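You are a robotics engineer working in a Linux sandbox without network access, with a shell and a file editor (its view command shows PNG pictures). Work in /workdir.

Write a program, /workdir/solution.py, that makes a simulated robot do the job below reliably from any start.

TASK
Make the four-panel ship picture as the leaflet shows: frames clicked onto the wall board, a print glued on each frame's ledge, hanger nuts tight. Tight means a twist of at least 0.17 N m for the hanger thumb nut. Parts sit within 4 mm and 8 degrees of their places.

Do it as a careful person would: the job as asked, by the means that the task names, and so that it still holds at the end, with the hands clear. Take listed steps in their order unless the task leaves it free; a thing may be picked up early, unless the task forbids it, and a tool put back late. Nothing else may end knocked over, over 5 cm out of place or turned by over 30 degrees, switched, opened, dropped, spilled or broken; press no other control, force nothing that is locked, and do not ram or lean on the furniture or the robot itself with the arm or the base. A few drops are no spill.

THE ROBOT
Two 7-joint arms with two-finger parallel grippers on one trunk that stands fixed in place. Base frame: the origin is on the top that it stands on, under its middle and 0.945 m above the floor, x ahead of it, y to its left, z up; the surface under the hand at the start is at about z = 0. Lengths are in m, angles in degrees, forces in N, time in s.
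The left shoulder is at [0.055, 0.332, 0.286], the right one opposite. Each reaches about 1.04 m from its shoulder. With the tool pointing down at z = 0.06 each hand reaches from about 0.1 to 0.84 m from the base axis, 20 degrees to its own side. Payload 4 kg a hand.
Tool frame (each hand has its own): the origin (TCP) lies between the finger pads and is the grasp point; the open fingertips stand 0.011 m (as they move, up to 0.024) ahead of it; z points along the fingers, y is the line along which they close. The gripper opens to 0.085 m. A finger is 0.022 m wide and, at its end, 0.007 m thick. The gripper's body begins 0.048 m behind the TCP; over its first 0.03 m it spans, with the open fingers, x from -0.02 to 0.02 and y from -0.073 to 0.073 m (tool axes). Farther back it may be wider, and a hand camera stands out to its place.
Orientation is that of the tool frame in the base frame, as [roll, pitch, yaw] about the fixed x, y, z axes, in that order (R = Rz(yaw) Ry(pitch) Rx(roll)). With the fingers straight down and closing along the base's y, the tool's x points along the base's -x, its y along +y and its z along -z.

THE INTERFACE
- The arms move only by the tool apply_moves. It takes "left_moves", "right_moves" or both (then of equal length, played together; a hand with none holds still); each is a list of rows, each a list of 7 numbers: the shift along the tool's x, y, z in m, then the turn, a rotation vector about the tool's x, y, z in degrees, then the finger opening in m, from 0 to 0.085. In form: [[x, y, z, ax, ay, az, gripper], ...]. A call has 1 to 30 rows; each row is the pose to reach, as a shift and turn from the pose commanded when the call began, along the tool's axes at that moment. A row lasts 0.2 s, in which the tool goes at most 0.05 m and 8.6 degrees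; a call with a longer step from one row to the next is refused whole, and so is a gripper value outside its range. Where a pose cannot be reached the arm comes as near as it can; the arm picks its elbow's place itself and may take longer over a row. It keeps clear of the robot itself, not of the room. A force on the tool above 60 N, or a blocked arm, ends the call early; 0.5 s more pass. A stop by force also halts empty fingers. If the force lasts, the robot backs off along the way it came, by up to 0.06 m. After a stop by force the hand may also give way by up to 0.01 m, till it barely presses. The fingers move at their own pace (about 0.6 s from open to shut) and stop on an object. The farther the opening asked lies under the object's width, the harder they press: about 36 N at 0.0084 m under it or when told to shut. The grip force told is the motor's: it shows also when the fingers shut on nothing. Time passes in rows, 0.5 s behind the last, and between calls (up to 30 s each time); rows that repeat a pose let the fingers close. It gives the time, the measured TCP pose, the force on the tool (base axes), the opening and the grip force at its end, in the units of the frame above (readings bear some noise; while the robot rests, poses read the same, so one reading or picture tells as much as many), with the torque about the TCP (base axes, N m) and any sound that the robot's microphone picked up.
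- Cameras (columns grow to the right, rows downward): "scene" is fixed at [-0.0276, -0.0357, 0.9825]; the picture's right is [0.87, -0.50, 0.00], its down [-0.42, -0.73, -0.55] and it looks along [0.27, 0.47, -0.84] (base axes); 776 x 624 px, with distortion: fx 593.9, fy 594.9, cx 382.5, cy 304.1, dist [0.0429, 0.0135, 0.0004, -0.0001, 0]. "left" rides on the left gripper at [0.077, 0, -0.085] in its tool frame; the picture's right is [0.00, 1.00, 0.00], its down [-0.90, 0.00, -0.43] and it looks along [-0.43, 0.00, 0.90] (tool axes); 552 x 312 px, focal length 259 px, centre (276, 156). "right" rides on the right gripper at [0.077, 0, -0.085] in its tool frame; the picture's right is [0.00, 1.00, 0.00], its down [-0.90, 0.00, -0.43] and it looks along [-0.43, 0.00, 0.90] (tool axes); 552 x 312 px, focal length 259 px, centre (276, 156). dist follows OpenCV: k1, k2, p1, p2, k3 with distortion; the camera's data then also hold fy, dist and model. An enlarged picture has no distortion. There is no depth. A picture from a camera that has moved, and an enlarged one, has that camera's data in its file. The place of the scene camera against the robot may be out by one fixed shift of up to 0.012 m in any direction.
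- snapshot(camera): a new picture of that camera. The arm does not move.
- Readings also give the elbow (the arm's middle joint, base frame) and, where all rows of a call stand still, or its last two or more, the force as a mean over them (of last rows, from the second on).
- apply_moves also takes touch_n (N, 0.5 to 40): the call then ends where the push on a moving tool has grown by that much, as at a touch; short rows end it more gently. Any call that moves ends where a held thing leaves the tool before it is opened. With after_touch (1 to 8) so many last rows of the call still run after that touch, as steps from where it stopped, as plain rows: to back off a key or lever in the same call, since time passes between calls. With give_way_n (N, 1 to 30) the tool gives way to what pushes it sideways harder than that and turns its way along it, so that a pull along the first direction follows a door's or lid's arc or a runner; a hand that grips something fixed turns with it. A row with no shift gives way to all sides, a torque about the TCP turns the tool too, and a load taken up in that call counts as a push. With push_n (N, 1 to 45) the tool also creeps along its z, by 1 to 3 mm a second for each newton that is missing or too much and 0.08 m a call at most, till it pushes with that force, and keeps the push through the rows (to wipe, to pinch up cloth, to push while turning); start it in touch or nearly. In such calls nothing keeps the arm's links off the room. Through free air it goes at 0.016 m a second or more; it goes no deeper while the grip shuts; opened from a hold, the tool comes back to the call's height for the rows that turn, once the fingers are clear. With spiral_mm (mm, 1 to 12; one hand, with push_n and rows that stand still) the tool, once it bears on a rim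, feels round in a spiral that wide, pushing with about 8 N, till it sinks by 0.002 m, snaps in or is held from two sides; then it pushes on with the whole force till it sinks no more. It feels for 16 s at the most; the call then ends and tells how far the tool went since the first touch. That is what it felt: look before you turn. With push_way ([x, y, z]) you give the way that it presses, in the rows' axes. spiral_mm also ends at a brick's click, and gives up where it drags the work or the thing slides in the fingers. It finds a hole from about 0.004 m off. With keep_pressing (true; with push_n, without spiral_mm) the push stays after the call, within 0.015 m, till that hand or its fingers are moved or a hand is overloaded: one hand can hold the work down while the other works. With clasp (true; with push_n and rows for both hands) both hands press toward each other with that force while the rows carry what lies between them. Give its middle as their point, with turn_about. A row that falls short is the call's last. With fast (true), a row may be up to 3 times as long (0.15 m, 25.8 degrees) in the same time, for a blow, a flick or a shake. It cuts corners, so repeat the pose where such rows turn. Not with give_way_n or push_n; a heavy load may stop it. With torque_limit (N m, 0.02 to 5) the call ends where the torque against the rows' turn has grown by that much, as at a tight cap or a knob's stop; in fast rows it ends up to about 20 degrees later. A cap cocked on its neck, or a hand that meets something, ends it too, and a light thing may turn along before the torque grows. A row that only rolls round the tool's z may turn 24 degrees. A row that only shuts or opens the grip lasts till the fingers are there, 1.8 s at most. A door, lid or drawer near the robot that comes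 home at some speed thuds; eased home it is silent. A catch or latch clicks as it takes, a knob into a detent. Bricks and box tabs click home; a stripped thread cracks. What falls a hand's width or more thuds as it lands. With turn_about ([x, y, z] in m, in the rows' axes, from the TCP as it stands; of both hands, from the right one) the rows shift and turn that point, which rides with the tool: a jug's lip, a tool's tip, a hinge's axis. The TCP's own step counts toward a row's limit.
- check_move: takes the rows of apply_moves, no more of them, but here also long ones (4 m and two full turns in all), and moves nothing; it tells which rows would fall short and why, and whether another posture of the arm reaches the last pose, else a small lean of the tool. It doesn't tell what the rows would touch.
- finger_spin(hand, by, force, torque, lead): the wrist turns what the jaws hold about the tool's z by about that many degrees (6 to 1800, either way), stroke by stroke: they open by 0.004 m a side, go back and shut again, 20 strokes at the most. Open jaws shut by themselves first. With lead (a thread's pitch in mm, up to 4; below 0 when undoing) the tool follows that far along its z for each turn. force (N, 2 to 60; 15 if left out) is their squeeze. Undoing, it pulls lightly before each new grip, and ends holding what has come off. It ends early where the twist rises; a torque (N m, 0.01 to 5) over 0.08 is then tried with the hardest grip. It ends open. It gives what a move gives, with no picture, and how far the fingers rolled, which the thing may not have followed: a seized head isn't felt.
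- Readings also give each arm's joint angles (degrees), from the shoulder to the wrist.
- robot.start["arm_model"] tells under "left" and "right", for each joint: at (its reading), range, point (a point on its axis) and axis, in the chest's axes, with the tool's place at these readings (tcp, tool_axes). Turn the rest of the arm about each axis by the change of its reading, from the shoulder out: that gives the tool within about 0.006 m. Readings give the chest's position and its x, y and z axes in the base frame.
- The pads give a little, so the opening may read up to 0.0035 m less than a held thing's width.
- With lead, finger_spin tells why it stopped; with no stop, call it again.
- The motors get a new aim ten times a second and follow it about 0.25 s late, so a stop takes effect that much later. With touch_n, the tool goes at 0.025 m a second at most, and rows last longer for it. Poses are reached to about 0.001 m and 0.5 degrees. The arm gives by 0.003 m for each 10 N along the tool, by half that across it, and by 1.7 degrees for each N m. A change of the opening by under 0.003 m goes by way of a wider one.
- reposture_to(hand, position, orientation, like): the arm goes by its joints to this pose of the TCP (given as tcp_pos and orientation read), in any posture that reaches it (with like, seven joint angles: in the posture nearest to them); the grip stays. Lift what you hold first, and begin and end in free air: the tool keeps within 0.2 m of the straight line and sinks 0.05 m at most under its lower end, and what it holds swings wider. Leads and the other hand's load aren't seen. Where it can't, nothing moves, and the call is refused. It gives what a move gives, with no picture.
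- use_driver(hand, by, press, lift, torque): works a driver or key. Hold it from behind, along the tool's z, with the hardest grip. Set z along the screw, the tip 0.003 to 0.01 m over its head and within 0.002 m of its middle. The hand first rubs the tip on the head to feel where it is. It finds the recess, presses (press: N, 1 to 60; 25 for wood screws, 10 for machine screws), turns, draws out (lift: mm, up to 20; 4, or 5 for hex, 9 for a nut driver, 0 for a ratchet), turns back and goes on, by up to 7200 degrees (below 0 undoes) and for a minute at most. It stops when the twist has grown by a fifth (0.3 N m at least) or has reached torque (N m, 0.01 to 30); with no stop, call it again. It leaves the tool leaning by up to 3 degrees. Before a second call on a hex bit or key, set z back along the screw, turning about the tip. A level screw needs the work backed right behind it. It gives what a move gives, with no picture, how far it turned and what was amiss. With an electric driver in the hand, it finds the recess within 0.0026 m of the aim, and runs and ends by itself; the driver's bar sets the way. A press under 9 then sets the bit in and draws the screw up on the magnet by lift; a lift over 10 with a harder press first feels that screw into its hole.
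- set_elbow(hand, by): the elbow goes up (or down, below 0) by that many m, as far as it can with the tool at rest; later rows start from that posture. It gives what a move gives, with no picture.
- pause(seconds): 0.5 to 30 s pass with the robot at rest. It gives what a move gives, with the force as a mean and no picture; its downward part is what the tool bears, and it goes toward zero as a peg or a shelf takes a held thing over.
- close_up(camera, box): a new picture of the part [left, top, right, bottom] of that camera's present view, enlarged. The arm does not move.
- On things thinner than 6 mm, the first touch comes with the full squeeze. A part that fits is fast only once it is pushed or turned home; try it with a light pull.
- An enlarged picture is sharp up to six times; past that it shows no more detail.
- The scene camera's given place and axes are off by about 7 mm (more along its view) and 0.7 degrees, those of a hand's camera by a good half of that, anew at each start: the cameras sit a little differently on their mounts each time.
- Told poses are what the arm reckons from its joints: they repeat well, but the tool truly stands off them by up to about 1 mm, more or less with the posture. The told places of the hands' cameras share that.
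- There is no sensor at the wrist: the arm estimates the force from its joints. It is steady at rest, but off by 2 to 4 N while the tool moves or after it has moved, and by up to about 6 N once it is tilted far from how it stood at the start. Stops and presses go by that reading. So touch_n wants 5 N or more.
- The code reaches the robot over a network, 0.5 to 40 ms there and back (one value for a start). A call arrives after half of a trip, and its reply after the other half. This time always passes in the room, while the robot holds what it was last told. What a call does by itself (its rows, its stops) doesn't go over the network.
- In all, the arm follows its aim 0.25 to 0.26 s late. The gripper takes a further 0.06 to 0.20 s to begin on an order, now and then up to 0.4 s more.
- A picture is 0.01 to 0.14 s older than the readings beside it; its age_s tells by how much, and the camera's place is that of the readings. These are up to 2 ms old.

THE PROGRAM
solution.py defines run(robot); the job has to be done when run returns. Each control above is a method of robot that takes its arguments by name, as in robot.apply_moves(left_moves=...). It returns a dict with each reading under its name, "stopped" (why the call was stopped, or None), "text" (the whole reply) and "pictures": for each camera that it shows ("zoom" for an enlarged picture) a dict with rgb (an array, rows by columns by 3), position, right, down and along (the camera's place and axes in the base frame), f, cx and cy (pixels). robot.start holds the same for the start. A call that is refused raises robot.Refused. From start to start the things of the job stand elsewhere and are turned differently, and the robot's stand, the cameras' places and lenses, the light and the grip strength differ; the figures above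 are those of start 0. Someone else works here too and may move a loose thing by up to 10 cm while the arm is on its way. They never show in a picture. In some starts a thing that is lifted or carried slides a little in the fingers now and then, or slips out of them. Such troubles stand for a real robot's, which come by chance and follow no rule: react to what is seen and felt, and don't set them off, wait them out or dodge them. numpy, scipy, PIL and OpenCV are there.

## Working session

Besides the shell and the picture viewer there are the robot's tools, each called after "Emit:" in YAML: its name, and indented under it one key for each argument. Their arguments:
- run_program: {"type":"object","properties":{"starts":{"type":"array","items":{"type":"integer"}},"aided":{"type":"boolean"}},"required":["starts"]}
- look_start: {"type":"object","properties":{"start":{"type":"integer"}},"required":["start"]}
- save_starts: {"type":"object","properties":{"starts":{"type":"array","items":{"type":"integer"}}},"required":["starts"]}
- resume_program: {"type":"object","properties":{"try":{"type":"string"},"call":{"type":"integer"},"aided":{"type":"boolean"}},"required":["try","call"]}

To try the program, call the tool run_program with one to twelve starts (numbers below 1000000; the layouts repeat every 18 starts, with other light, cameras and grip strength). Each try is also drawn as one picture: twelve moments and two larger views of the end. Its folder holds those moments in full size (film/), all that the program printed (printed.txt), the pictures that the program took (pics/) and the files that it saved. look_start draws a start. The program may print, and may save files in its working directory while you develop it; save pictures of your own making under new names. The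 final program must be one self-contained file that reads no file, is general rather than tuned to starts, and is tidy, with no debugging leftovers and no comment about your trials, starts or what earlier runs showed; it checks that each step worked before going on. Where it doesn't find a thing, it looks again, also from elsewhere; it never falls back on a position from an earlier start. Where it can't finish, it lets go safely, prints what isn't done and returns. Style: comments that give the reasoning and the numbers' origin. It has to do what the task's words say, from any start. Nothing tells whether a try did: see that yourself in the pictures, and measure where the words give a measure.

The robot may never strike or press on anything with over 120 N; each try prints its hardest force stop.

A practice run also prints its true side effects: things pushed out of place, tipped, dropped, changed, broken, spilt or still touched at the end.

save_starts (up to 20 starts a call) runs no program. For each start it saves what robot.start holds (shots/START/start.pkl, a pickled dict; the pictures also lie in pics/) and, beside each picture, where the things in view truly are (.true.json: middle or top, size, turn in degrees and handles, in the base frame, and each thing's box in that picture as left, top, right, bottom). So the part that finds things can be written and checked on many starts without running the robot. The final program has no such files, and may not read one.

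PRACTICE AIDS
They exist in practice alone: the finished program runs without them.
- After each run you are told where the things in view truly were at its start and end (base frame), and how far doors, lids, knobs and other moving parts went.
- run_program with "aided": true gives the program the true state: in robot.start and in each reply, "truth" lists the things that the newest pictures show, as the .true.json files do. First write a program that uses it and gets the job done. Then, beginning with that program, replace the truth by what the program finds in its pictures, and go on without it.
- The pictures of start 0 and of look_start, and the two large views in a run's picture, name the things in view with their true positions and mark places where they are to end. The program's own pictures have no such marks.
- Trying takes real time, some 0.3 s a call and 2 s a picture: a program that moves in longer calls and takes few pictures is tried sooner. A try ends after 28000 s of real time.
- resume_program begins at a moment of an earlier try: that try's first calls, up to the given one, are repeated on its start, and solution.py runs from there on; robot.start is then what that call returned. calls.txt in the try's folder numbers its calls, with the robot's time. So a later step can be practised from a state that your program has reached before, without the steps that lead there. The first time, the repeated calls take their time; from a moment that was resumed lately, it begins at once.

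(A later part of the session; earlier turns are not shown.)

```bash
cd /workdir; cat src/20_kin.py src/30_arm.py
```

```text
# ---------------------------------------------------------------- kinematics and room

def tip_ahead(opening):
    """How far the fingertips stand ahead of the TCP: they swing on 57 mm links."""
    return np.sqrt(0.0571 ** 2 - (opening / 2 - 0.0049) ** 2) - 0.0327


class Chain:
    """One arm's joints. Stretched upright, their axes alternate between z and y."""

    ELBOWS = np.array([0.0, -20, 20, -45, 45, -70, 70])  # third-joint angles to choose from

    def __init__(self, start, side):
        model = start["arm_model"][side]
        points = np.vstack([model["point"], model["tcp"]]) + start["chest position"]
        axes = np.array(model["axis"], float)
        for i in range(7):
            back = Rotation.from_rotvec(-model["at"][i] * axes[i] / norm(axes[i]), degrees=True)
            points[i + 1:] = points[i] + back.apply(points[i + 1:] - points[i])
            axes[i:] = back.apply(axes[i:])
        self.signs = np.sign(axes.sum(axis=1))
        self.limits = np.array(model["range"], float)
        self.foot = points[0]
        self.links = np.diff(points, axis=0)

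    def forward(self, joints):
        """Places of the joints (n, 7, 3) and poses of the tool (n, 4, 4)."""
        joints = np.atleast_2d(joints)
        pose, places = shift(*self.foot)[None].repeat(len(joints), 0), []
        for i in range(7):
            places.append(pose[:, :3, 3])
            pose = pose @ turn("zy"[i % 2], self.signs[i] * joints[:, i]) @ shift(*self.links[i])
        return np.stack(places, 1), pose @ turn("z", 180)

    def solve(self, poses, elbow, flip):
        """Joint angles for tool poses, given the third joint and the wrist's sense (+1 or -1).

        Closed form: the distance of the wrist fixes joint 4, its direction joints 1 and 2, and
        what is left of the turn joints 5 to 7. All three arguments broadcast; NaN is no reach.
        """
        upper, fore = self.links[1:3, 2].sum(), self.links[3:5, 2].sum()
        a, b = self.links[0:2, 1].sum(), self.links[2:4, 1].sum()  # sideways steps in the arm
        wrist = poses[..., :3, 3] - poses[..., :3, 2] * self.links[5:, 2].sum()
        x, y, z = np.moveaxis(wrist - self.foot - UP * self.links[0, 2], -1, 0)
        t3 = np.radians(elbow * self.signs[2])
        rest = x * x + y * y + z * z - a * a - b * b - upper ** 2 - fore ** 2 - 2 * a * b * np.cos(t3)
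        u, v = 2 * upper * fore, 2 * a * fore * np.sin(t3)
        with np.errstate(invalid="ignore"):
            t4 = np.arctan2(v, u) + np.arccos(rest / np.hypot(u, v))
            vx = fore * np.sin(t4) * np.cos(t3) - b * np.sin(t3)
            vy = fore * np.sin(t4) * np.sin(t3) + b * np.cos(t3) + a
            out = np.sqrt(x * x + y * y - vy * vy)
        t2 = np.arctan2(out, z) - np.arctan2(vx, upper + fore * np.cos(t4))
        t1 = np.arctan2(y, x) - np.arctan2(vy, out)
        first = np.degrees(np.broadcast_arrays(t1, t2, t3, t4))
        arm = turn("z", first[0]) @ turn("y", first[1]) @ turn("z", first[2]) @ turn("y", first[3])
        w = np.swapaxes(arm[..., :3, :3], -1, -2) @ (poses @ turn("z", 180))[..., :3, :3]
        last = np.degrees(np.broadcast_arrays(
            np.arctan2(flip * w[..., 1, 2], flip * w[..., 0, 2]),
            flip * np.arccos(np.clip(w[..., 2, 2], -1, 1)),
            np.arctan2(flip * w[..., 2, 1], -flip * w[..., 2, 0])))
        return wrap(np.stack(np.broadcast_arrays(*first, *last), -1) * self.signs)

    def slack(self, joints):
        """Degrees to the nearest stop; a nearly stretched elbow or wrist counts as one."""
        room = np.minimum(joints - self.limits[:, 0], self.limits[:, 1] - joints).min(-1)
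        stretched = np.minimum(joints[..., 3] - 15, np.abs(joints[..., 5]) - 8)
        return np.nan_to_num(np.minimum(room, stretched), nan=-1.0)


# The arm is covered with balls, rows of (x, y, z, radius). Six each lie along upper arm and
# forearm; those of wrist, gripper body and cameras are in the tool frame.
LINK_RADII = [0.052, 0.046, 0.046, 0.048, 0.055, 0.068, 0.055, 0.044, 0.042, 0.042, 0.05, 0.056]
HAND_BALLS = np.array([
    [0, 0, -0.26, 0.044], [0, 0, -0.21, 0.042], [0, 0, -0.16, 0.042], [0, 0, -0.12, 0.043],
    [0, 0, -0.085, 0.039], [0.052, 0.026, -0.155, 0.026], [0.052, -0.026, -0.155, 0.026],
    [0.05, 0, -0.11, 0.02], [0.083, 0, -0.096, 0.024]])
BODY_BALLS = len(LINK_RADII) + len(HAND_BALLS)  # all further ones are fingers or what they hold
NO_LOAD = np.empty((0, 4))


def hand_balls(opening, load=NO_LOAD):
    half, tip = opening / 2, tip_ahead(opening)
    finger = [[0, 0.03 + 0.55 * half, -0.055, 0.022], [0, half + 0.012, tip - 0.048, 0.017],
              [0, half + 0.004, tip - 0.024, 0.011]]
    finger += [[x, half + 0.0035, tip - 0.004, 0.004] for x in (-0.007, 0, 0.007)]
    return np.vstack([HAND_BALLS, finger, np.multiply(finger, [1, -1, 1, 1]), load])


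def box_balls(pose, size):
    """Balls along the long middle lines of a flat box."""
    radius = max(size[2] / 2, 0.008)
    x, y = (np.linspace(-1, 1, n) * max(s / 2 - radius / 2, 0) for s, n in zip(size, (2, 4)))
    return np.array([[*carry(pose, [a, b, 0]), radius] for a in x for b in y])


def to_segment(points, a, b):
    a, b = np.asarray(a, float), np.asarray(b, float)
    along = np.clip(((points - a) * (b - a)).sum(-1) / ((b - a) ** 2).sum(-1), 0, 1)
    return norm(points - a - along[..., None] * (b - a))


def to_box(points, pose, size):
    beyond = np.abs(carry(inverse(pose), points)) - np.divide(size, 2)
    return norm(np.maximum(beyond, 0)) + np.minimum(beyond.max(-1), 0)


class Room:
    """What the arms have to keep clear of."""

    CLUTTER = 0.04  # no flat thing on the bench stands higher: a frame on the board is 0.036

    def __init__(self):
        self.leaflet = None  # middle of its foot, x pointing to the wall behind it
        self.things = []
        self.arms = []

    def distance(self, points, skip):
        """From points to the wall, the leaflets, the robot's mast and the standing bottle."""
        # Until the leaflet is seen, it may stand anywhere along a wall that is close by.
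        foot = shift(0.39) if self.leaflet is None else self.leaflet
        x, y, z = np.moveaxis(carry(inverse(foot), points), -1, 0)
        # The sheet, 0.42 wide, leans back at 62 degrees up to 0.265; its stand reaches 0.193 back
        # to the wall. The leaflet of the next job begins 0.8 to the right.
        beside = -1.0 if self.leaflet is None else np.minimum(np.abs(y) - 0.212, y + 0.8)
        found = np.maximum(np.maximum(0.475 * z - 0.88 * x, z - 0.268), beside)
        found = np.minimum(found, foot[0, 3] + 0.195 - points[..., 0])
        if self.leaflet is not None:
            found = np.minimum(found, 1.0 - y)  # the side wall
        for a, b, radius in (([0.06, 0, 0.09], [-0.08, 0, 0.07], 0.05),
                             ([0, 0, 0.1], [-0.25, 0, 0.95], 0.04),
                             ([-0.15, -0.05, 0.95], [-0.15, 0.05, 0.95], 0.13)):
            found = np.minimum(found, to_segment(points, a, b) - radius)
        for thing in self.things:
            if thing.size[2] > self.CLUTTER and thing not in skip:
                found = np.minimum(found, to_box(points, thing.pose, thing.size))
        return found

    def clearance(self, arm, joints, balls, working=False, skip=()):
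        """Least free distance for each posture.

        On the way the whole arm has to stay over the clutter. When working, fingers and load may go
        down between the things; those in skip are the ones that they are meant to touch.
        """
        places, tool = arm.chain.forward(joints)
        along = np.linspace(0, 1, 7)[1:, None]
        links = [places[:, None, i] + along * (places[:, None, i + 2] - places[:, None, i])
                 for i in (1, 3)]
        hand = balls[:, :3] @ np.swapaxes(tool[:, :3, :3], 1, 2) + tool[:, None, :3, 3]
        points = np.concatenate(links + [hand], 1)
        radii = np.r_[LINK_RADII, balls[:, 3]]
        found = self.distance(points, skip)
        for other in self.arms:
            if other is arm:
                column = to_segment(hand, arm.chain.foot * [1, 1, 0], places[0, 1]) - 0.055
                upper = to_segment(hand, places[:, None, 1], places[:, None, 3]) - 0.055
                found[:, len(LINK_RADII):] = np.minimum(found[:, len(LINK_RADII):],
                                                        np.minimum(column, upper))
            else:  # an arm in skip is going to be parked by then
                for a, b, radius in other.capsules(other.home if other in skip else other.joints):
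                    found = np.minimum(found, to_segment(points, a, b) - radius)
        if not working:
            return (np.minimum(found, points[..., 2] - self.CLUTTER) - radii).min(1)
        found[:, :BODY_BALLS] = np.minimum(found, points[..., 2] - 0.015)[:, :BODY_BALLS]
        for thing in self.things:
            if thing not in skip:
                # Next to low things, whose places are well known, 8 mm less room will do.
                near = to_box(hand, thing.pose, thing.size) + 0.008
                found[:, len(LINK_RADII):] = np.minimum(found[:, len(LINK_RADII):], near)
        return (found - radii).min(1)


# ---------------------------------------------------------------- moving an arm

OPEN = 0.085
WORK_MARGIN = 0.009  # free distance asked of a working pose
WAY_MARGIN = 0.025  # and of the way there
CAMERA = shift(0.077, 0, -0.085) @ turn("y", -25.5) @ turn("z", 90)  # in the tool frame
JOINT_WEIGHTS = np.array([1, 1, 1, 1, 0.6, 0.8, 0.4])  # what a degree of each joint costs


class Arm:
    def __init__(self, robot, side, room):
        self.robot, self.side, self.room = robot, side, room
        self.chain = Chain(robot.start, side)
        outward = np.sign(self.chain.foot[1])
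        self.home = np.array([70 * outward, -5, 0, 100, 0, 85, 70 * outward]) * self.chain.signs
        self.mount = np.eye(4)  # where the camera truly sits, from where it is told to
        self.tint = None  # the bench's colour in that camera
        self.held = None  # the thing between the fingers; its pose is then given in the tool frame
        self.read(robot.start)
        self.aim = self.pose  # the pose last commanded: rows count from it
        self.order = OPEN  # the opening last commanded
        room.arms.append(self)

    def read(self, reply):
        rotation = Rotation.from_euler("xyz", reply[self.side + "_orientation"], degrees=True)
        self.pose = pose_of(reply[self.side + "_tcp_pos"], rotation.as_matrix())
        self.joints = np.array(reply[self.side + "_joint angles"], float)
        self.opening = reply[self.side + "_gripper_width"]
        self.squeeze = reply[self.side + "_grip_force"]
        self.twist = reply[self.side + "_ft_torque"][2]  # about the vertical
        self.text = reply["text"]
        return reply

    @property
    def other(self):
        return next(arm for arm in self.room.arms if arm is not self)

    @property
    def load(self):
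        return NO_LOAD if self.held is None else box_balls(self.held.pose, self.held.size)

    def capsules(self, joints):
        places, tool = (a[0] for a in self.chain.forward(joints))
        return ((places[0] * [1, 1, 0], places[1], 0.055), (places[1], places[3], 0.07),
                (places[3], places[5], 0.07), (places[5], tool[:3, 3], 0.11))

    def postures(self, poses, opening=OPEN, load=NO_LOAD, skip=()):
        """Rates m sequences of k tool poses (m, k, 4, 4) that are to be gone through in line.

        Gives each one's cost (inf if it cannot be done) and the best joints for its first pose.
        """
        poses = np.asarray(poses)
        elbows, flips = np.repeat(Chain.ELBOWS, 2), np.tile([1.0, -1.0], len(Chain.ELBOWS))
        joints = self.chain.solve(poses[:, None], elbows[:, None], flips[:, None])
        slack = self.chain.slack(joints).min(-1)
        good = slack > 4
        good &= (np.abs(np.diff(np.nan_to_num(joints), axis=2)) < 70).all((2, 3))
        free = np.zeros(good.shape)
        if good.any():
            free[good] = self.room.clearance(self, joints[good].reshape(-1, 7), hand_balls(opening, load),
                                             True, skip).reshape(good.sum(), -1).min(1)
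        way = np.abs(np.nan_to_num(joints[:, :, 0]) - self.joints) @ JOINT_WEIGHTS
        cost = (0.03 * way + 0.08 * np.abs(elbows) + 0.6 * np.maximum(15 - slack, 0)
                + 500 * np.maximum(WAY_MARGIN - free, 0))
        cost[~good | (free < WORK_MARGIN)] = np.inf
        best, each = cost.argmin(1), np.arange(len(poses))
        return cost[each, best], joints[each, best, 0]

    def route(self, goal):
        """Postures between which straight moves of the joints lead to the goal in free air."""
        balls = hand_balls(self.opening, self.load)
        start = self.joints
        ends = np.minimum(self.room.clearance(self, [start, goal], balls) - 0.003, WAY_MARGIN)

        def free(froms, tos):
            # Near either end the way may be as tight as that end is.
            part = np.linspace(0, 1, 26)[:, None]
            joints = (froms[:, None] + part * (tos - froms)[:, None]).reshape(-1, 7)
            eased = [e + 0.001 * np.maximum(np.abs(joints - q).max(1) - 8, 0)
                     for e, q in zip(ends, (start, goal))]
            need = np.minimum(np.minimum(*eased), WAY_MARGIN)
            return (self.room.clearance(self, joints, balls) >= need).reshape(len(froms), -1).all(1)

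        def length(a, b):
            return norm((a - b) * JOINT_WEIGHTS)

        if free(start[None], goal[None])[0]:
            return [goal]
        random = np.random.default_rng(0)
        for spread in (12, 25, 45, 70):
            vias = start + random.random((150, 1)) * (goal - start) + random.normal(0, spread, (150, 7))
            vias = np.clip(vias, self.chain.limits[:, 0] + 8, self.chain.limits[:, 1] - 8)
            vias = vias[(self.room.clearance(self, vias, balls) > WAY_MARGIN) & (vias[:, 3] > 20)]
            if not len(vias):
                continue
            out = free(np.tile(start, (len(vias), 1)), vias)
            home = free(vias, np.tile(goal, (len(vias), 1)))
            if (out & home).any():
                return [min(vias[out & home], key=lambda v: length(start, v) + length(v, goal)), goal]
            pairs = sorted(itertools.product(vias[out], vias[home]),
                           key=lambda p: length(start, p[0]) + length(*p) + length(p[1], goal))[:200]
            if pairs:
                joined = free(*np.swapaxes(pairs, 0, 1))
                if joined.any():
                    return [*pairs[joined.argmax()], goal]
        raise Trouble("no free way for the %s arm" % self.side)

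    def hop(self, goal):
        """One straight move of the joints, halved while it is more than reposture_to takes."""
        part = np.linspace(0, 1, 13)[:, None]
        tool = self.chain.forward(self.joints + part * (goal - self.joints))[1]
        path = tool[:, :3, 3]
        bulge = norm(path - path[0] - part * (path[-1] - path[0])).max()
        sag = min(path[0, 2], path[-1, 2]) - path[:, 2].min()
        size = np.abs((goal - self.joints) * JOINT_WEIGHTS).max()
        if bulge < 0.12 and sag < 0.03 and size < 75:
            try:
                angles = Rotation.from_matrix(tool[-1, :3, :3]).as_euler("xyz", degrees=True)
                reply = self.read(self.robot.reposture_to(
                    hand=self.side, position=path[-1].tolist(), orientation=angles.tolist(),
                    like=goal.tolist()))
            except self.robot.Refused as refusal:
                if size < 15:
                    raise Trouble("a move of the %s arm was refused: %s" % (self.side, refusal))
            else:
                self.aim = self.pose if reply["stopped"] else tool[-1]
                if reply["stopped"]:
                    raise Trouble("the %s arm was stopped: %s" % (self.side, reply["stopped"]))
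                return
        self.hop((self.joints + goal) / 2)
        self.hop(goal)

    def travel(self, goal):
        if np.abs(goal - self.joints).max() > 0.3:
            for joints in self.route(goal):
                self.hop(joints)

    def rows(self, rows, **options):
        """Plays rows; gives why they were stopped, if they were."""
        reply = self.read(self.robot.apply_moves(**{self.side + "_moves": rows}, **options))
        self.order = rows[-1][6]
        if reply["stopped"] or "push_n" in options or "out of reach" in self.text:
            self.aim = self.pose
        else:
            last = Rotation.from_rotvec(rows[-1][3:6], degrees=True).as_matrix()
            self.aim = self.aim @ pose_of(rows[-1][:3], last)
        return reply["stopped"]

    def line(self, pose=None, opening=None, step=0.03, rest=0, **options):
        """Takes the tool straight to a pose. With options a stop is told, otherwise it is trouble."""
        pose = self.aim if pose is None else pose
        opening = self.order if opening is None else opening
        while True:
            move = inverse(self.aim) @ pose
            whole = np.r_[move[:3, 3], rotvec_of(move)]
            count = int(max(norm(whole[:3]) / step, norm(whole[3:]) / 8) + 1)
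            rows = [[*(whole * min((i + 1) / count, 1)).tolist(), float(opening)]
                    for i in range(count + rest)]
            stopped = self.rows(rows[:30], **options)
            if stopped and not options:
                raise Trouble("the %s arm was stopped: %s" % (self.side, stopped))
            if stopped or len(rows) <= 30 or "out of reach" in self.text:
                return stopped

    def grip(self, opening):
        self.line(opening=opening)

    def rise(self, height, **options):
        return self.line(shift(z=height) @ self.aim, **options)

    def park(self):
        """Folds the arm up on its own side, where it hides nothing and hinders nobody."""
        if np.abs(self.joints - self.home).max() > 10:
            self.travel(self.home)

    def picture(self, kind=None, pose=None):
        """A view through the hand camera; enlarged, if a thing is given, to that and 10 mm round it."""
        if kind is None:
            return View(self.read(self.robot.snapshot(camera=self.side))["pictures"][self.side], self)
        whole = self.robot.start["pictures"][self.side]
        frame = np.array(whole["rgb"].shape[1::-1])
        corners = np.array(list(itertools.product((-1, 1), repeat=3))) * (kind.size / 2 + [0.01, 0.01, 0])
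        seen = carry(inverse(self.pose @ CAMERA @ self.mount) @ pose, corners)
        pixels = np.clip(frame / 2 + whole["f"] * seen[:, :2] / np.maximum(seen[:, 2:], 0.01), 0, frame)
        size = np.clip((np.ptp(pixels, axis=0) / frame).max(), 1 / 6, 1) * frame
        if size[0] > 0.9 * frame[0]:
            return self.picture()
        corner = np.clip((pixels.min(0) + pixels.max(0) - size) / 2, 0, frame - size)
        box = np.rint([*corner, *(corner + size)]).astype(int).tolist()
        return View(self.read(self.robot.close_up(camera=self.side, box=box))["pictures"]["zoom"], self)
```

```bash
cd /workdir; cat src/40_vision.py src/50_scout.py
```

```text
# ---------------------------------------------------------------- reading pictures

def nudge(step):
    """Pose of a shift and a rotation vector, six numbers."""
    return pose_of(step[:3], cv2.Rodrigues(np.radians(step[3:]))[0])


# How far a fit may be expected to change a pose: shifts along and turns about the thing's own axes.
SLIDING = np.array([0.01, 0.01, 0, 0, 0, 10])
LOOSE = np.array([0.01, 0.01, 0.01, 10, 10, 10])


def finger_boxes(tool, opening):
    """Boxes (pose, size) round the pads and their links, with 3 mm to spare."""
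    half, tip = opening / 2, tip_ahead(opening)
    return [(tool @ shift(0, side * y, z), size) for side in (1, -1) for y, z, size in (
        (half + 0.005, tip - 0.025, (0.028, 0.015, 0.056)), (half + 0.022, tip - 0.065, (0.04, 0.055, 0.06)))]


class Match:
    """Points on a thing's edges, and the lines in one picture that they were found on."""

    def __init__(self, view, points, pixels, across, scale):
        self.view, self.points, self.pixels, self.across = view, points, pixels, across
        self.scale = scale  # pixels a metre
        self.weights = np.ones(len(points))

    def misses(self, pose, mount=None):
        return ((self.view.pixels(carry(pose, self.points), mount) - self.pixels) * self.across).sum(1)

    def errors(self, pose, mount=None):
        """Weighted misses. The arm's own error shifts a whole picture by some 0.3 mm: that is let off."""
        errors = self.misses(pose, mount) * self.weights
        slopes = self.across * self.weights[:, None] * 0.0003 * self.scale
        slip = np.linalg.solve(slopes.T @ slopes + np.eye(2), slopes.T @ errors)
        return np.r_[errors - slopes @ slip, slip]


def adjust(matches, pose, freedom):
    """The pose near the given one that fits the matches best."""
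    def errors(step):
        moved = pose @ nudge(step * freedom)
        return np.concatenate([step] + [m.errors(moved) for m in matches])

    return pose @ nudge(least_squares(errors, np.zeros(6), method="lm").x * freedom)


class View:
    """A picture of a hand camera."""

    def __init__(self, picture, arm):
        self.rgb = picture["rgb"].astype(np.float32)
        axes = Rotation.from_matrix(np.column_stack([picture[k] for k in ("right", "down", "along")]))
        self.told = pose_of(picture["position"], axes.as_matrix())
        self.focal, self.centre = picture["f"], np.array([picture["cx"], picture["cy"]]) - 0.5
        self.arm, self.fingers = arm, finger_boxes(arm.pose, arm.opening)

    @property
    def eye(self):
        return (self.told @ self.arm.mount)[:3, 3]

    def pixels(self, points, mount=None):
        seen = carry(inverse(self.told @ (self.arm.mount if mount is None else mount)), points)
        return self.centre + self.focal * seen[..., :2] / np.maximum(seen[..., 2:], 1e-3)

    def sample(self, image, pixels):
        pixels = pixels.astype(np.float32)
        return cv2.remap(image, pixels[..., 0], pixels[..., 1], cv2.INTER_LINEAR, borderMode=cv2.BORDER_REPLICATE)

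    def shows(self, points, things=()):
        """Whether points are in the picture, and hidden neither by the fingers nor by the things."""
        pixels = self.pixels(points)
        shown = ((pixels > 2) & (pixels < np.array(self.rgb.shape[1::-1]) - 3)).all(-1)
        for pose, size in self.fingers + [(t.pose, t.size - 0.001) for t in things]:
            eye = carry(inverse(pose), self.eye)
            way = carry(inverse(pose), points) - eye + 1e-9
            a, b = ((side * np.array(size) / 2 - eye) / way for side in (-1, 1))
            shown &= np.maximum(np.minimum(a, b).max(-1), 0) > np.minimum(np.maximum(a, b).min(-1), 1)
        return shown

    def colours(self, points):
        """Red - green, green - blue and brightness at points, all against the bench's colour."""
        rgb = (self.sample(self.rgb, self.pixels(points)) + 4) / self.arm.tint
        bright = rgb.mean(-1)
        return (rgb[..., 0] - rgb[..., 1]) / bright, (rgb[..., 1] - rgb[..., 2]) / bright, bright

    def plan(self, z, step, things=()):
        """A level grid of points over the bench, and which of them show something else than the things."""
        x, y = np.meshgrid(np.arange(-0.08, 0.66, step), self.eye[1] + np.arange(-0.4, 0.4, step))
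        points = np.dstack([x, y, np.full(x.shape, z)])
        return points, self.shows(self.eye + (points - self.eye) * self.eye[2] / (self.eye[2] - z), things)

    def bench_colour(self):
        """The commonest hue at the bench's height is the bench's own."""
        points, shown = self.plan(0, 0.008)
        rgb = self.sample(self.rgb, self.pixels(points))[shown] + 4
        hue = np.diff(np.log(rgb))
        count = (norm(hue[:, None] - hue[None, ::11]) < 0.03).sum(0)
        return np.median(rgb[norm(hue - hue[::11][count.argmax()]) < 0.04], 0)

    def candidates(self, kind, things):
        """(contrast, pose) wherever a patch of the kind's shape and colour stands out, best first."""
        step = np.clip(kind.radius / 20, 0.0016, 0.005)
        points, shown = self.plan(kind.rests_at + kind.loops[0][1], step, things)
        rating = kind.colour(*self.colours(points))
        rating = np.where(shown, rating, np.median(rating[shown])).astype(np.float32)
        half = int((kind.radius + 0.012) / step) + 1
        rating = cv2.copyMakeBorder(rating, *[half] * 4, cv2.BORDER_CONSTANT, value=float(np.median(rating)))
        yaws = np.arange(0, kind.period, np.clip(np.degrees(1.2 * step / kind.radius), 1.5, 15))
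        contrast = []
        for yaw in yaws:
            patch, around = np.zeros((2, 2 * half + 1, 2 * half + 1), np.uint8)
            for i, (corners, _, _) in sorted(enumerate(kind.loops), key=lambda l: -np.ptp(l[1][0])):
                outline = np.int32((corners @ turn("z", yaw)[:2, :2].T / step + half) * 16)
                cv2.fillPoly(patch, [outline], int(i == 0), shift=4)
            around = cv2.dilate(patch, np.ones((3, 3)), iterations=int(0.008 / step) + 1) - patch
            contrast.append(cv2.matchTemplate(rating, np.float32(patch / patch.sum() - around / around.sum()), cv2.TM_CCORR))
        best = np.max(contrast, 0)
        peaks = np.argwhere((best == ndimage.maximum_filter(best, int(kind.size[:2].min() / step))) & (best > 0.3))
        return sorted(((best[i, j], flat(*points[i, j, :2], kind.rests_at + kind.size[2] / 2,
                                         yaws[np.argmax([c[i, j] for c in contrast])]))
                       for i, j in peaks), key=lambda c: -c[0])

    def edges(self, kind, pose, things):
        """Which of the kind's edge points show. The two edges of a thin side face run together."""
        points = carry(pose, kind.points)
        sight = carry(inverse(pose), self.eye) - kind.points
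        facing = (np.cross(kind.tangents, UP) * sight).sum(1) / norm(sight)
        side = facing * norm(kind.sides) * self.focal / norm(sight)  # its width in pixels
        return ((side > 2.5) | (side < 0.6) & (kind.sides[:, 2] <= 0)) & self.shows(points, things)

    def profiles(self, kind, pose, reach, things):
        """Samples across the thing's visible edges, as far as reach to each side.

        Gives the edge points as a Match, the offsets in pixels and the contrast at each of them.
        """
        points, seen = carry(pose, kind.points), self.edges(kind, pose, things)
        if seen.sum() < 12:
            raise Trouble("the %s is not in sight" % kind.name)
        pixels = self.pixels(points[seen])
        along = self.pixels(carry(pose, kind.points[seen] + 1e-4 * kind.tangents[seen])) - pixels
        across = along[:, ::-1] * [1, -1] / norm(along)[:, None]
        scale = self.focal / np.median(norm(points[seen] - self.eye))
        step = max(reach * scale / 15, 0.25)
        offsets, blur = np.arange(-15, 16) * step, max(step, 0.8)
        colours = self.sample(cv2.GaussianBlur(self.rgb, (0, 0), blur),
                              pixels[:, None] + offsets[:, None] * across[:, None])
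        colours = ndimage.gaussian_filter1d(colours, 0.5 / step, axis=1, mode="nearest") if step < 1 else colours
        contrast = norm(np.gradient(colours, axis=1)) * blur / step / (colours.mean((1, 2))[:, None] + 40)
        return Match(self, kind.points[seen], pixels, across, scale), offsets, contrast

    def match(self, kind, pose, reach, freedom=LOOSE, things=()):
        """Finds a thing's edges within reach of where the pose has them.

        Gives the match, the pose that fits it, and the share of the edges that were found there.
        """
        # First all shifts and turns are tried, which does not get caught on single wrong edges.
        unit = np.array([1, 1, 0, 0, 0, np.degrees(1 / kind.radius)]) * (freedom > 0)
        grid = np.array(list(itertools.product(range(-9, 10), range(-9, 10), range(-5, 6))))
        while True:
            match, offsets, contrast = self.profiles(kind, pose, 1.5 * reach, things)
            steps = np.diag(unit * reach / 9)[[0, 1, 5]]
            slopes = np.array([match.misses(pose @ nudge(s)) for s in steps]) / (offsets[1] - offsets[0])
            index = np.clip(np.rint(grid @ slopes).astype(int) + 15, 0, 30)
            score = np.tanh(contrast / 0.08)[np.arange(len(contrast)), index].sum(1)
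            pose = pose @ nudge(grid[score.argmax()] @ steps)
            reach /= 3
            if reach < max(0.001, 1.5 / match.scale):
                break
        # Then each point goes to the clearest edge close by, and outliers count less and less.
        for reach in (0.002, 0.001, 0.001, 0.0005):
            match, offsets, contrast = self.profiles(kind, pose, reach, things)
            left, middle, right = contrast[:, :-2], contrast[:, 1:-1], contrast[:, 2:]
            clear = np.tanh(middle / 0.05) * (middle > left) * (middle >= right)
            near = 1 / (1 + (4 * offsets[1:-1] / offsets[-1]) ** 2)
            at = np.arange(len(clear)), (clear * near).argmax(1)
            bend = np.minimum(left - 2 * middle + right, -1e-9)[at]
            found = offsets[1:-1][at[1]] + (offsets[1] - offsets[0]) * np.clip((left - right)[at] / bend / 2, -1, 1)
            match.pixels = match.pixels + found[:, None] * match.across
            # Neighbouring points err together: a picture counts as 30 of them, each good to half a pixel.
            match.weights = clear[at] * near[at[1]] * 2 * np.sqrt(30 / max(len(found), 60))
            pose = adjust([match], pose, freedom)
        good = (np.abs(match.misses(pose)) < offsets[-1] / 3) & (clear[at] > 0.3)
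        return match, pose, good.mean()

    def motif(self, pose):
        """Which print lies there, and its pose with y to the sky, which is the bluer end."""
        x, y = np.meshgrid(np.linspace(-0.025, 0.025, 13), np.linspace(-0.06, 0.06, 30))
        red, yellow, bright = self.colours(carry(pose, np.dstack([x, y, np.full(x.shape, 0.0025)])))
        if np.median(yellow[:8]) < np.median(yellow[-8:]):
            pose, bright = pose @ turn("z", 180), bright[::-1]
        # The ship covers 28 % of the stern print and 10 % of the bow print. The middle of the rock
        # print is darker than its sky, that of the wave print half as bright again.
        ship = (red > 0.2).mean()
        dark = np.median(bright[11:18]) < 1.15 * np.median(bright[20:])
        return ("stern" if ship > 0.19 else "bow" if ship > 0.045 else "rock" if dark else "wave") + " print", pose


# ---------------------------------------------------------------- finding things

SIGHT = shift(0.077, 0, -0.085) @ turn("y", -15.5)  # a line of sight that passes well over the fingertips
SUPPORTS = np.array([0, 0.01, 0.014, 0.018, 0.036])  # bench, hanger rest, board, print rest, frames on the board
SURE = 0.55  # share of its edges by which a thing counts as seen; wrong fits stay under a half
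PRINTS = ["rock print", "bow print", "stern print", "wave print"]  # the leaflet's row, studs on top


class Scout:
    """Keeps the room's picture of the bench true, by the hand cameras."""

    def __init__(self, room):
        self.room = room
        self.middle = 0.0  # of the job, along the bench
        self.sheet = []  # the leaflet, once it is seen: it hides things and shows pictures of others
        self.tints = {arm: [] for arm in room.arms}

    def look(self, point, distance, arms=None, bearings=None, lean=0):
        """Takes a camera to where it sees the point from about that far; gives its arm and bearing."""
        bearings = range(0, 360, 30) if bearings is None else bearings
        choices = list(itertools.product((distance, 0.7 * distance + 0.11), bearings, range(-30, 31, 15)))
        sights = np.array([shift(*point) @ turn("z", b) @ turn("y", t) @ shift(z=d) for d, b, t in choices])
        line = point + np.linspace(0.3, 1, 8)[:, None, None] * (sights[:, :3, 3] - point)
        tall = [t for t in self.room.things if gap(t.pose, shift(*point)) < 0.02]
        hidden = (self.room.distance(line, tall) < 0.005).any(0) & (self.room.leaflet is not None)
        extra = [5 * (d != distance) + 0.4 * abs(t - lean) for d, _, t in choices] + 30 * hidden
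        options = []
        for arm in arms or self.room.arms:
            cost, joints = arm.postures((sights @ DOWN @ inverse(SIGHT))[:, None], arm.opening, arm.load, [arm.other])
            cost += extra + 0.03 * np.abs(arm.other.joints - arm.other.home) @ JOINT_WEIGHTS
            options.append((cost.min(), arm, joints[cost.argmin()], choices[cost.argmin()][1]))
        cost, arm, joints, bearing = min(options, key=lambda option: option[0])
        if not np.isfinite(cost):
            raise Trouble("no camera gets a view of (%.2f, %.2f)" % (point[0], point[1]))
        arm.other.park()
        arm.travel(joints)
        return arm, bearing

    def overview(self, x, y, arms=None, bearings=(90, 270)):
        """A wide view in a list, or none if the place is out of reach. Its long side runs across the bench."""
        try:
            arm, _ = self.look(np.array([x, y, 0]), 0.5, arms, bearings)
        except Trouble:
            return []
        view = arm.picture()
        self.tints[arm].append(view.bench_colour())
        arm.tint = np.median(self.tints[arm], 0)
        return [view]

    def sweep(self, x, offsets):
        return [view for offset in offsets for view in self.overview(x, self.middle + offset)]

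    def find(self, kind, views, masks, count):
        """The things of a kind that the views show most clearly, none of them in or behind the masks."""
        seen, found = [], []
        for view in views:
            for contrast, pose in view.candidates(kind, masks + self.sheet)[:count + 2]:
                try:
                    _, pose, share = view.match(kind, pose, 0.004, SLIDING)
                except Trouble:
                    continue
                name, pose = view.motif(pose) if kind is PRINT else (None, pose)
                seen.append((contrast * share, Thing(kind, pose, name)))
        for score, thing in sorted(seen, key=lambda s: -s[0]):
            if score > 0.3 and all(to_box(thing.pose[:3, 3], t.pose, 1.6 * t.size) > 0 for t in found):
                found.append(thing)
        return found[:count]

    def find_leaflet(self, views, board):
        """The leaflet stands behind the board. Its foot gives the distance, its sides the rest."""
        strips = [(contrast, view, pose) for view in views for contrast, pose in view.candidates(LEAFLET_FOOT, [board])
                  if 0.05 < pose[0, 3] - board.pose[0, 3] < 0.3 and abs(pose[1, 3] - board.pose[1, 3]) < 0.12
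                  and abs(wrap(yaw_of(pose), 180)) < 15]
        fits = []
        for _, view, pose in sorted(strips, key=lambda strip: -strip[0])[:3]:
            foot = flat(pose[0, 3] - 0.015, pose[1, 3], 0, wrap(yaw_of(pose), 180))
            fits.append(view.match(LEAFLET, foot @ LEAN, 0.06, np.array([0, 0.05, 0, 0, 0, 0])))
        if fits:
            self.sheet = [Thing(LEAFLET, max(fits, key=lambda fit: fit[2])[1])]
            self.room.leaflet = self.sheet[0].pose @ inverse(LEAN)

    def take_stock(self, views):
        """Lists all things anew, the large ones first: the smaller are not looked for in these."""
        things = self.find(BOARD, views, [], 1)
        if not things:
            raise Trouble("the wall board is not to be seen")
        self.find_leaflet(views, things[0])
        for kind, count in ((PRINT, 4), (FRAME, 4), (BOTTLE, 1), (HANGER, 2), (NUT, 2)):
            things += self.find(kind, views, things, count)
        things += [Thing(PRINT_REST, t.pose @ shift(z=-0.0165)) for t in things if t.kind is PRINT]
        things += self.find(HANGER_REST, views, [t for t in things if t.kind is not HANGER], 1)
        self.room.things = things

    def calibrate(self, arm):
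        """Finds how the camera truly sits, from views of the large things from near and far, all round."""
        large = [t for t in self.room.things if t.kind in (BOARD, PRINT, FRAME)]
        target = min(large, key=lambda t: norm(t.pose[:3, 3] - arm.chain.foot) - 0.25 * (t.kind is BOARD))
        views, used = self.overview(*target.pose[:2, 3], [arm], None), []
        for distance, lean in ((0.3, -15), (0.2, 0), (0.26, 15), (0.2, -15)):
            fresh = [b for b in range(0, 360, 30) if all(abs(wrap(b - u)) > 50 for u in used)]
            try:
                used.append(self.look(target.pose[:3, 3], distance, [arm], fresh, lean)[1])
                views.append(arm.picture())
            except Trouble:
                continue
        for reach in (0.012, 0.004):
            groups = []
            for thing in large:
                shown = [v for v in views if v.edges(thing.kind, thing.pose, ()).sum() > 0.3 * len(thing.kind.points)]
                fits = [v.match(thing.kind, thing.pose, reach) for v in shown]
                matches = [match for match, _, share in fits if share > SURE]
                if len(matches) > 1:
                    groups.append((thing.pose, matches))
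            if not any(len(matches) > 2 for _, matches in groups):
                raise Trouble("the %s camera could not be calibrated" % arm.side)
            # Unknown are the mount, off by some 5 mm and half a degree, and the things, which lie level.
            spread = np.array([[0.005, 0.005, 0.005, 0.6, 0.6, 0.6]] + [[0.01, 0.01, 0.0007, 0.1, 0.1, 5]] * len(groups))

            def errors(steps):
                mount, *moves = (nudge(step) for step in steps.reshape(-1, 6) * spread)
                return np.concatenate([steps] + [match.errors(pose @ move, mount)
                                                 for (pose, matches), move in zip(groups, moves) for match in matches])

            arm.mount = nudge(least_squares(errors, np.zeros(spread.size), method="lm").x[:6] * spread[0])
        return views[:1]

    def survey(self, scene):
        """Looks the bench over. The scene camera is aimed at the job, which tells where to begin."""
        self.middle = (scene["position"] - scene["along"] * scene["position"][2] / scene["along"][2])[1]
        views = []
        for offset in (0, -0.3, 0.3):
            views += self.overview(0.27, self.middle + offset)
            boards = self.find(BOARD, views, [], 1)
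            if boards:
                self.middle = boards[0].pose[1, 3]
                break
        views += self.sweep(0.27, (0.22, 0.44, -0.22, -0.44))
        self.take_stock(views)
        for arm in sorted(self.room.arms, key=lambda arm: -np.abs(arm.joints - arm.home).max()):
            views += self.calibrate(arm)
        self.take_stock(views)

    @staticmethod
    def settle(thing, matches, pose):
        """A thing that seems nearly level and at the height of a support lies on it; sight is less exact."""
        heights = SUPPORTS + thing.size[2] / 2
        height = heights[np.abs(heights - pose[2, 3]).argmin()]
        if tilt_of(pose) < (6 if thing.kind.radius < 0.05 else 3.5) and abs(height - pose[2, 3]) < 0.003:
            return adjust(matches, flat(*pose[:2, 3], height, yaw_of(pose)), SLIDING)
        return pose

    def inspect(self, thing):
        """Whether a close look finds the thing near its last place, at any height; takes its pose if so."""
        kind, around = thing.kind, [t for t in self.room.things if t is not thing and t.foot > thing.foot + 0.005]
        arm, _ = self.look(thing.pose[:3, 3], max(0.2, 1.9 * kind.radius))
        view = arm.picture(kind, thing.pose)
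        way, fits = view.eye - thing.pose[:3, 3], []
        for foot in (thing.foot, 0, 0.015, 0.036):
            for half_turn in (0, 180) if kind is HANGER else (0,):
                guess = shift(*way * (foot - thing.foot) / way[2]) @ thing.pose @ turn("z", half_turn)
                try:
                    fits.append(view.match(kind, view.match(kind, guess, 0.01, LOOSE, around)[1], 0.002, LOOSE, around))
                except Trouble:
                    continue
            if any(share > 0.8 for _, _, share in fits):
                break
        match, pose, share = max(fits, key=lambda fit: fit[2], default=(None, None, 0))
        if share < SURE or not -0.005 < pose[2, 3] - thing.size[2] / 2 < 0.05:
            return False
        pose = self.settle(thing, [match], pose)
        name, pose = view.motif(pose) if kind is PRINT else (thing.name, pose)
        if name == thing.name:
            thing.pose = pose
        return name == thing.name

    def seek(self, thing):
        """Makes sure of a thing's place. One that is not there is looked for nearby, then all over."""
        if thing.pose is not None and self.inspect(thing):
            return
        self.room.things = [t for t in self.room.things if t is not thing]
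        # It may have come to lie on other things; only those that look like it are masked.
        masks = [t for t in self.room.things if t.kind.colour is thing.kind.colour]
        places = [] if thing.pose is None else [(*thing.pose[:2, 3], bearings) for bearings in (None, (0, 180))]
        places += [(x, self.middle + y, (90, 270)) for x in (0.36, 0.17) for y in (0.55, 0.33, 0.11, -0.11, -0.33, -0.55)]
        for x, y, bearings in places:
            for found in self.find(thing.kind, self.overview(x, y, None, bearings), masks, 2):
                thing.pose = found.pose
                self.room.things.append(thing)
                if self.inspect(thing):
                    return
                self.room.things.remove(thing)
        thing.pose = None
        raise Trouble("the %s is not to be found" % thing.name)
```

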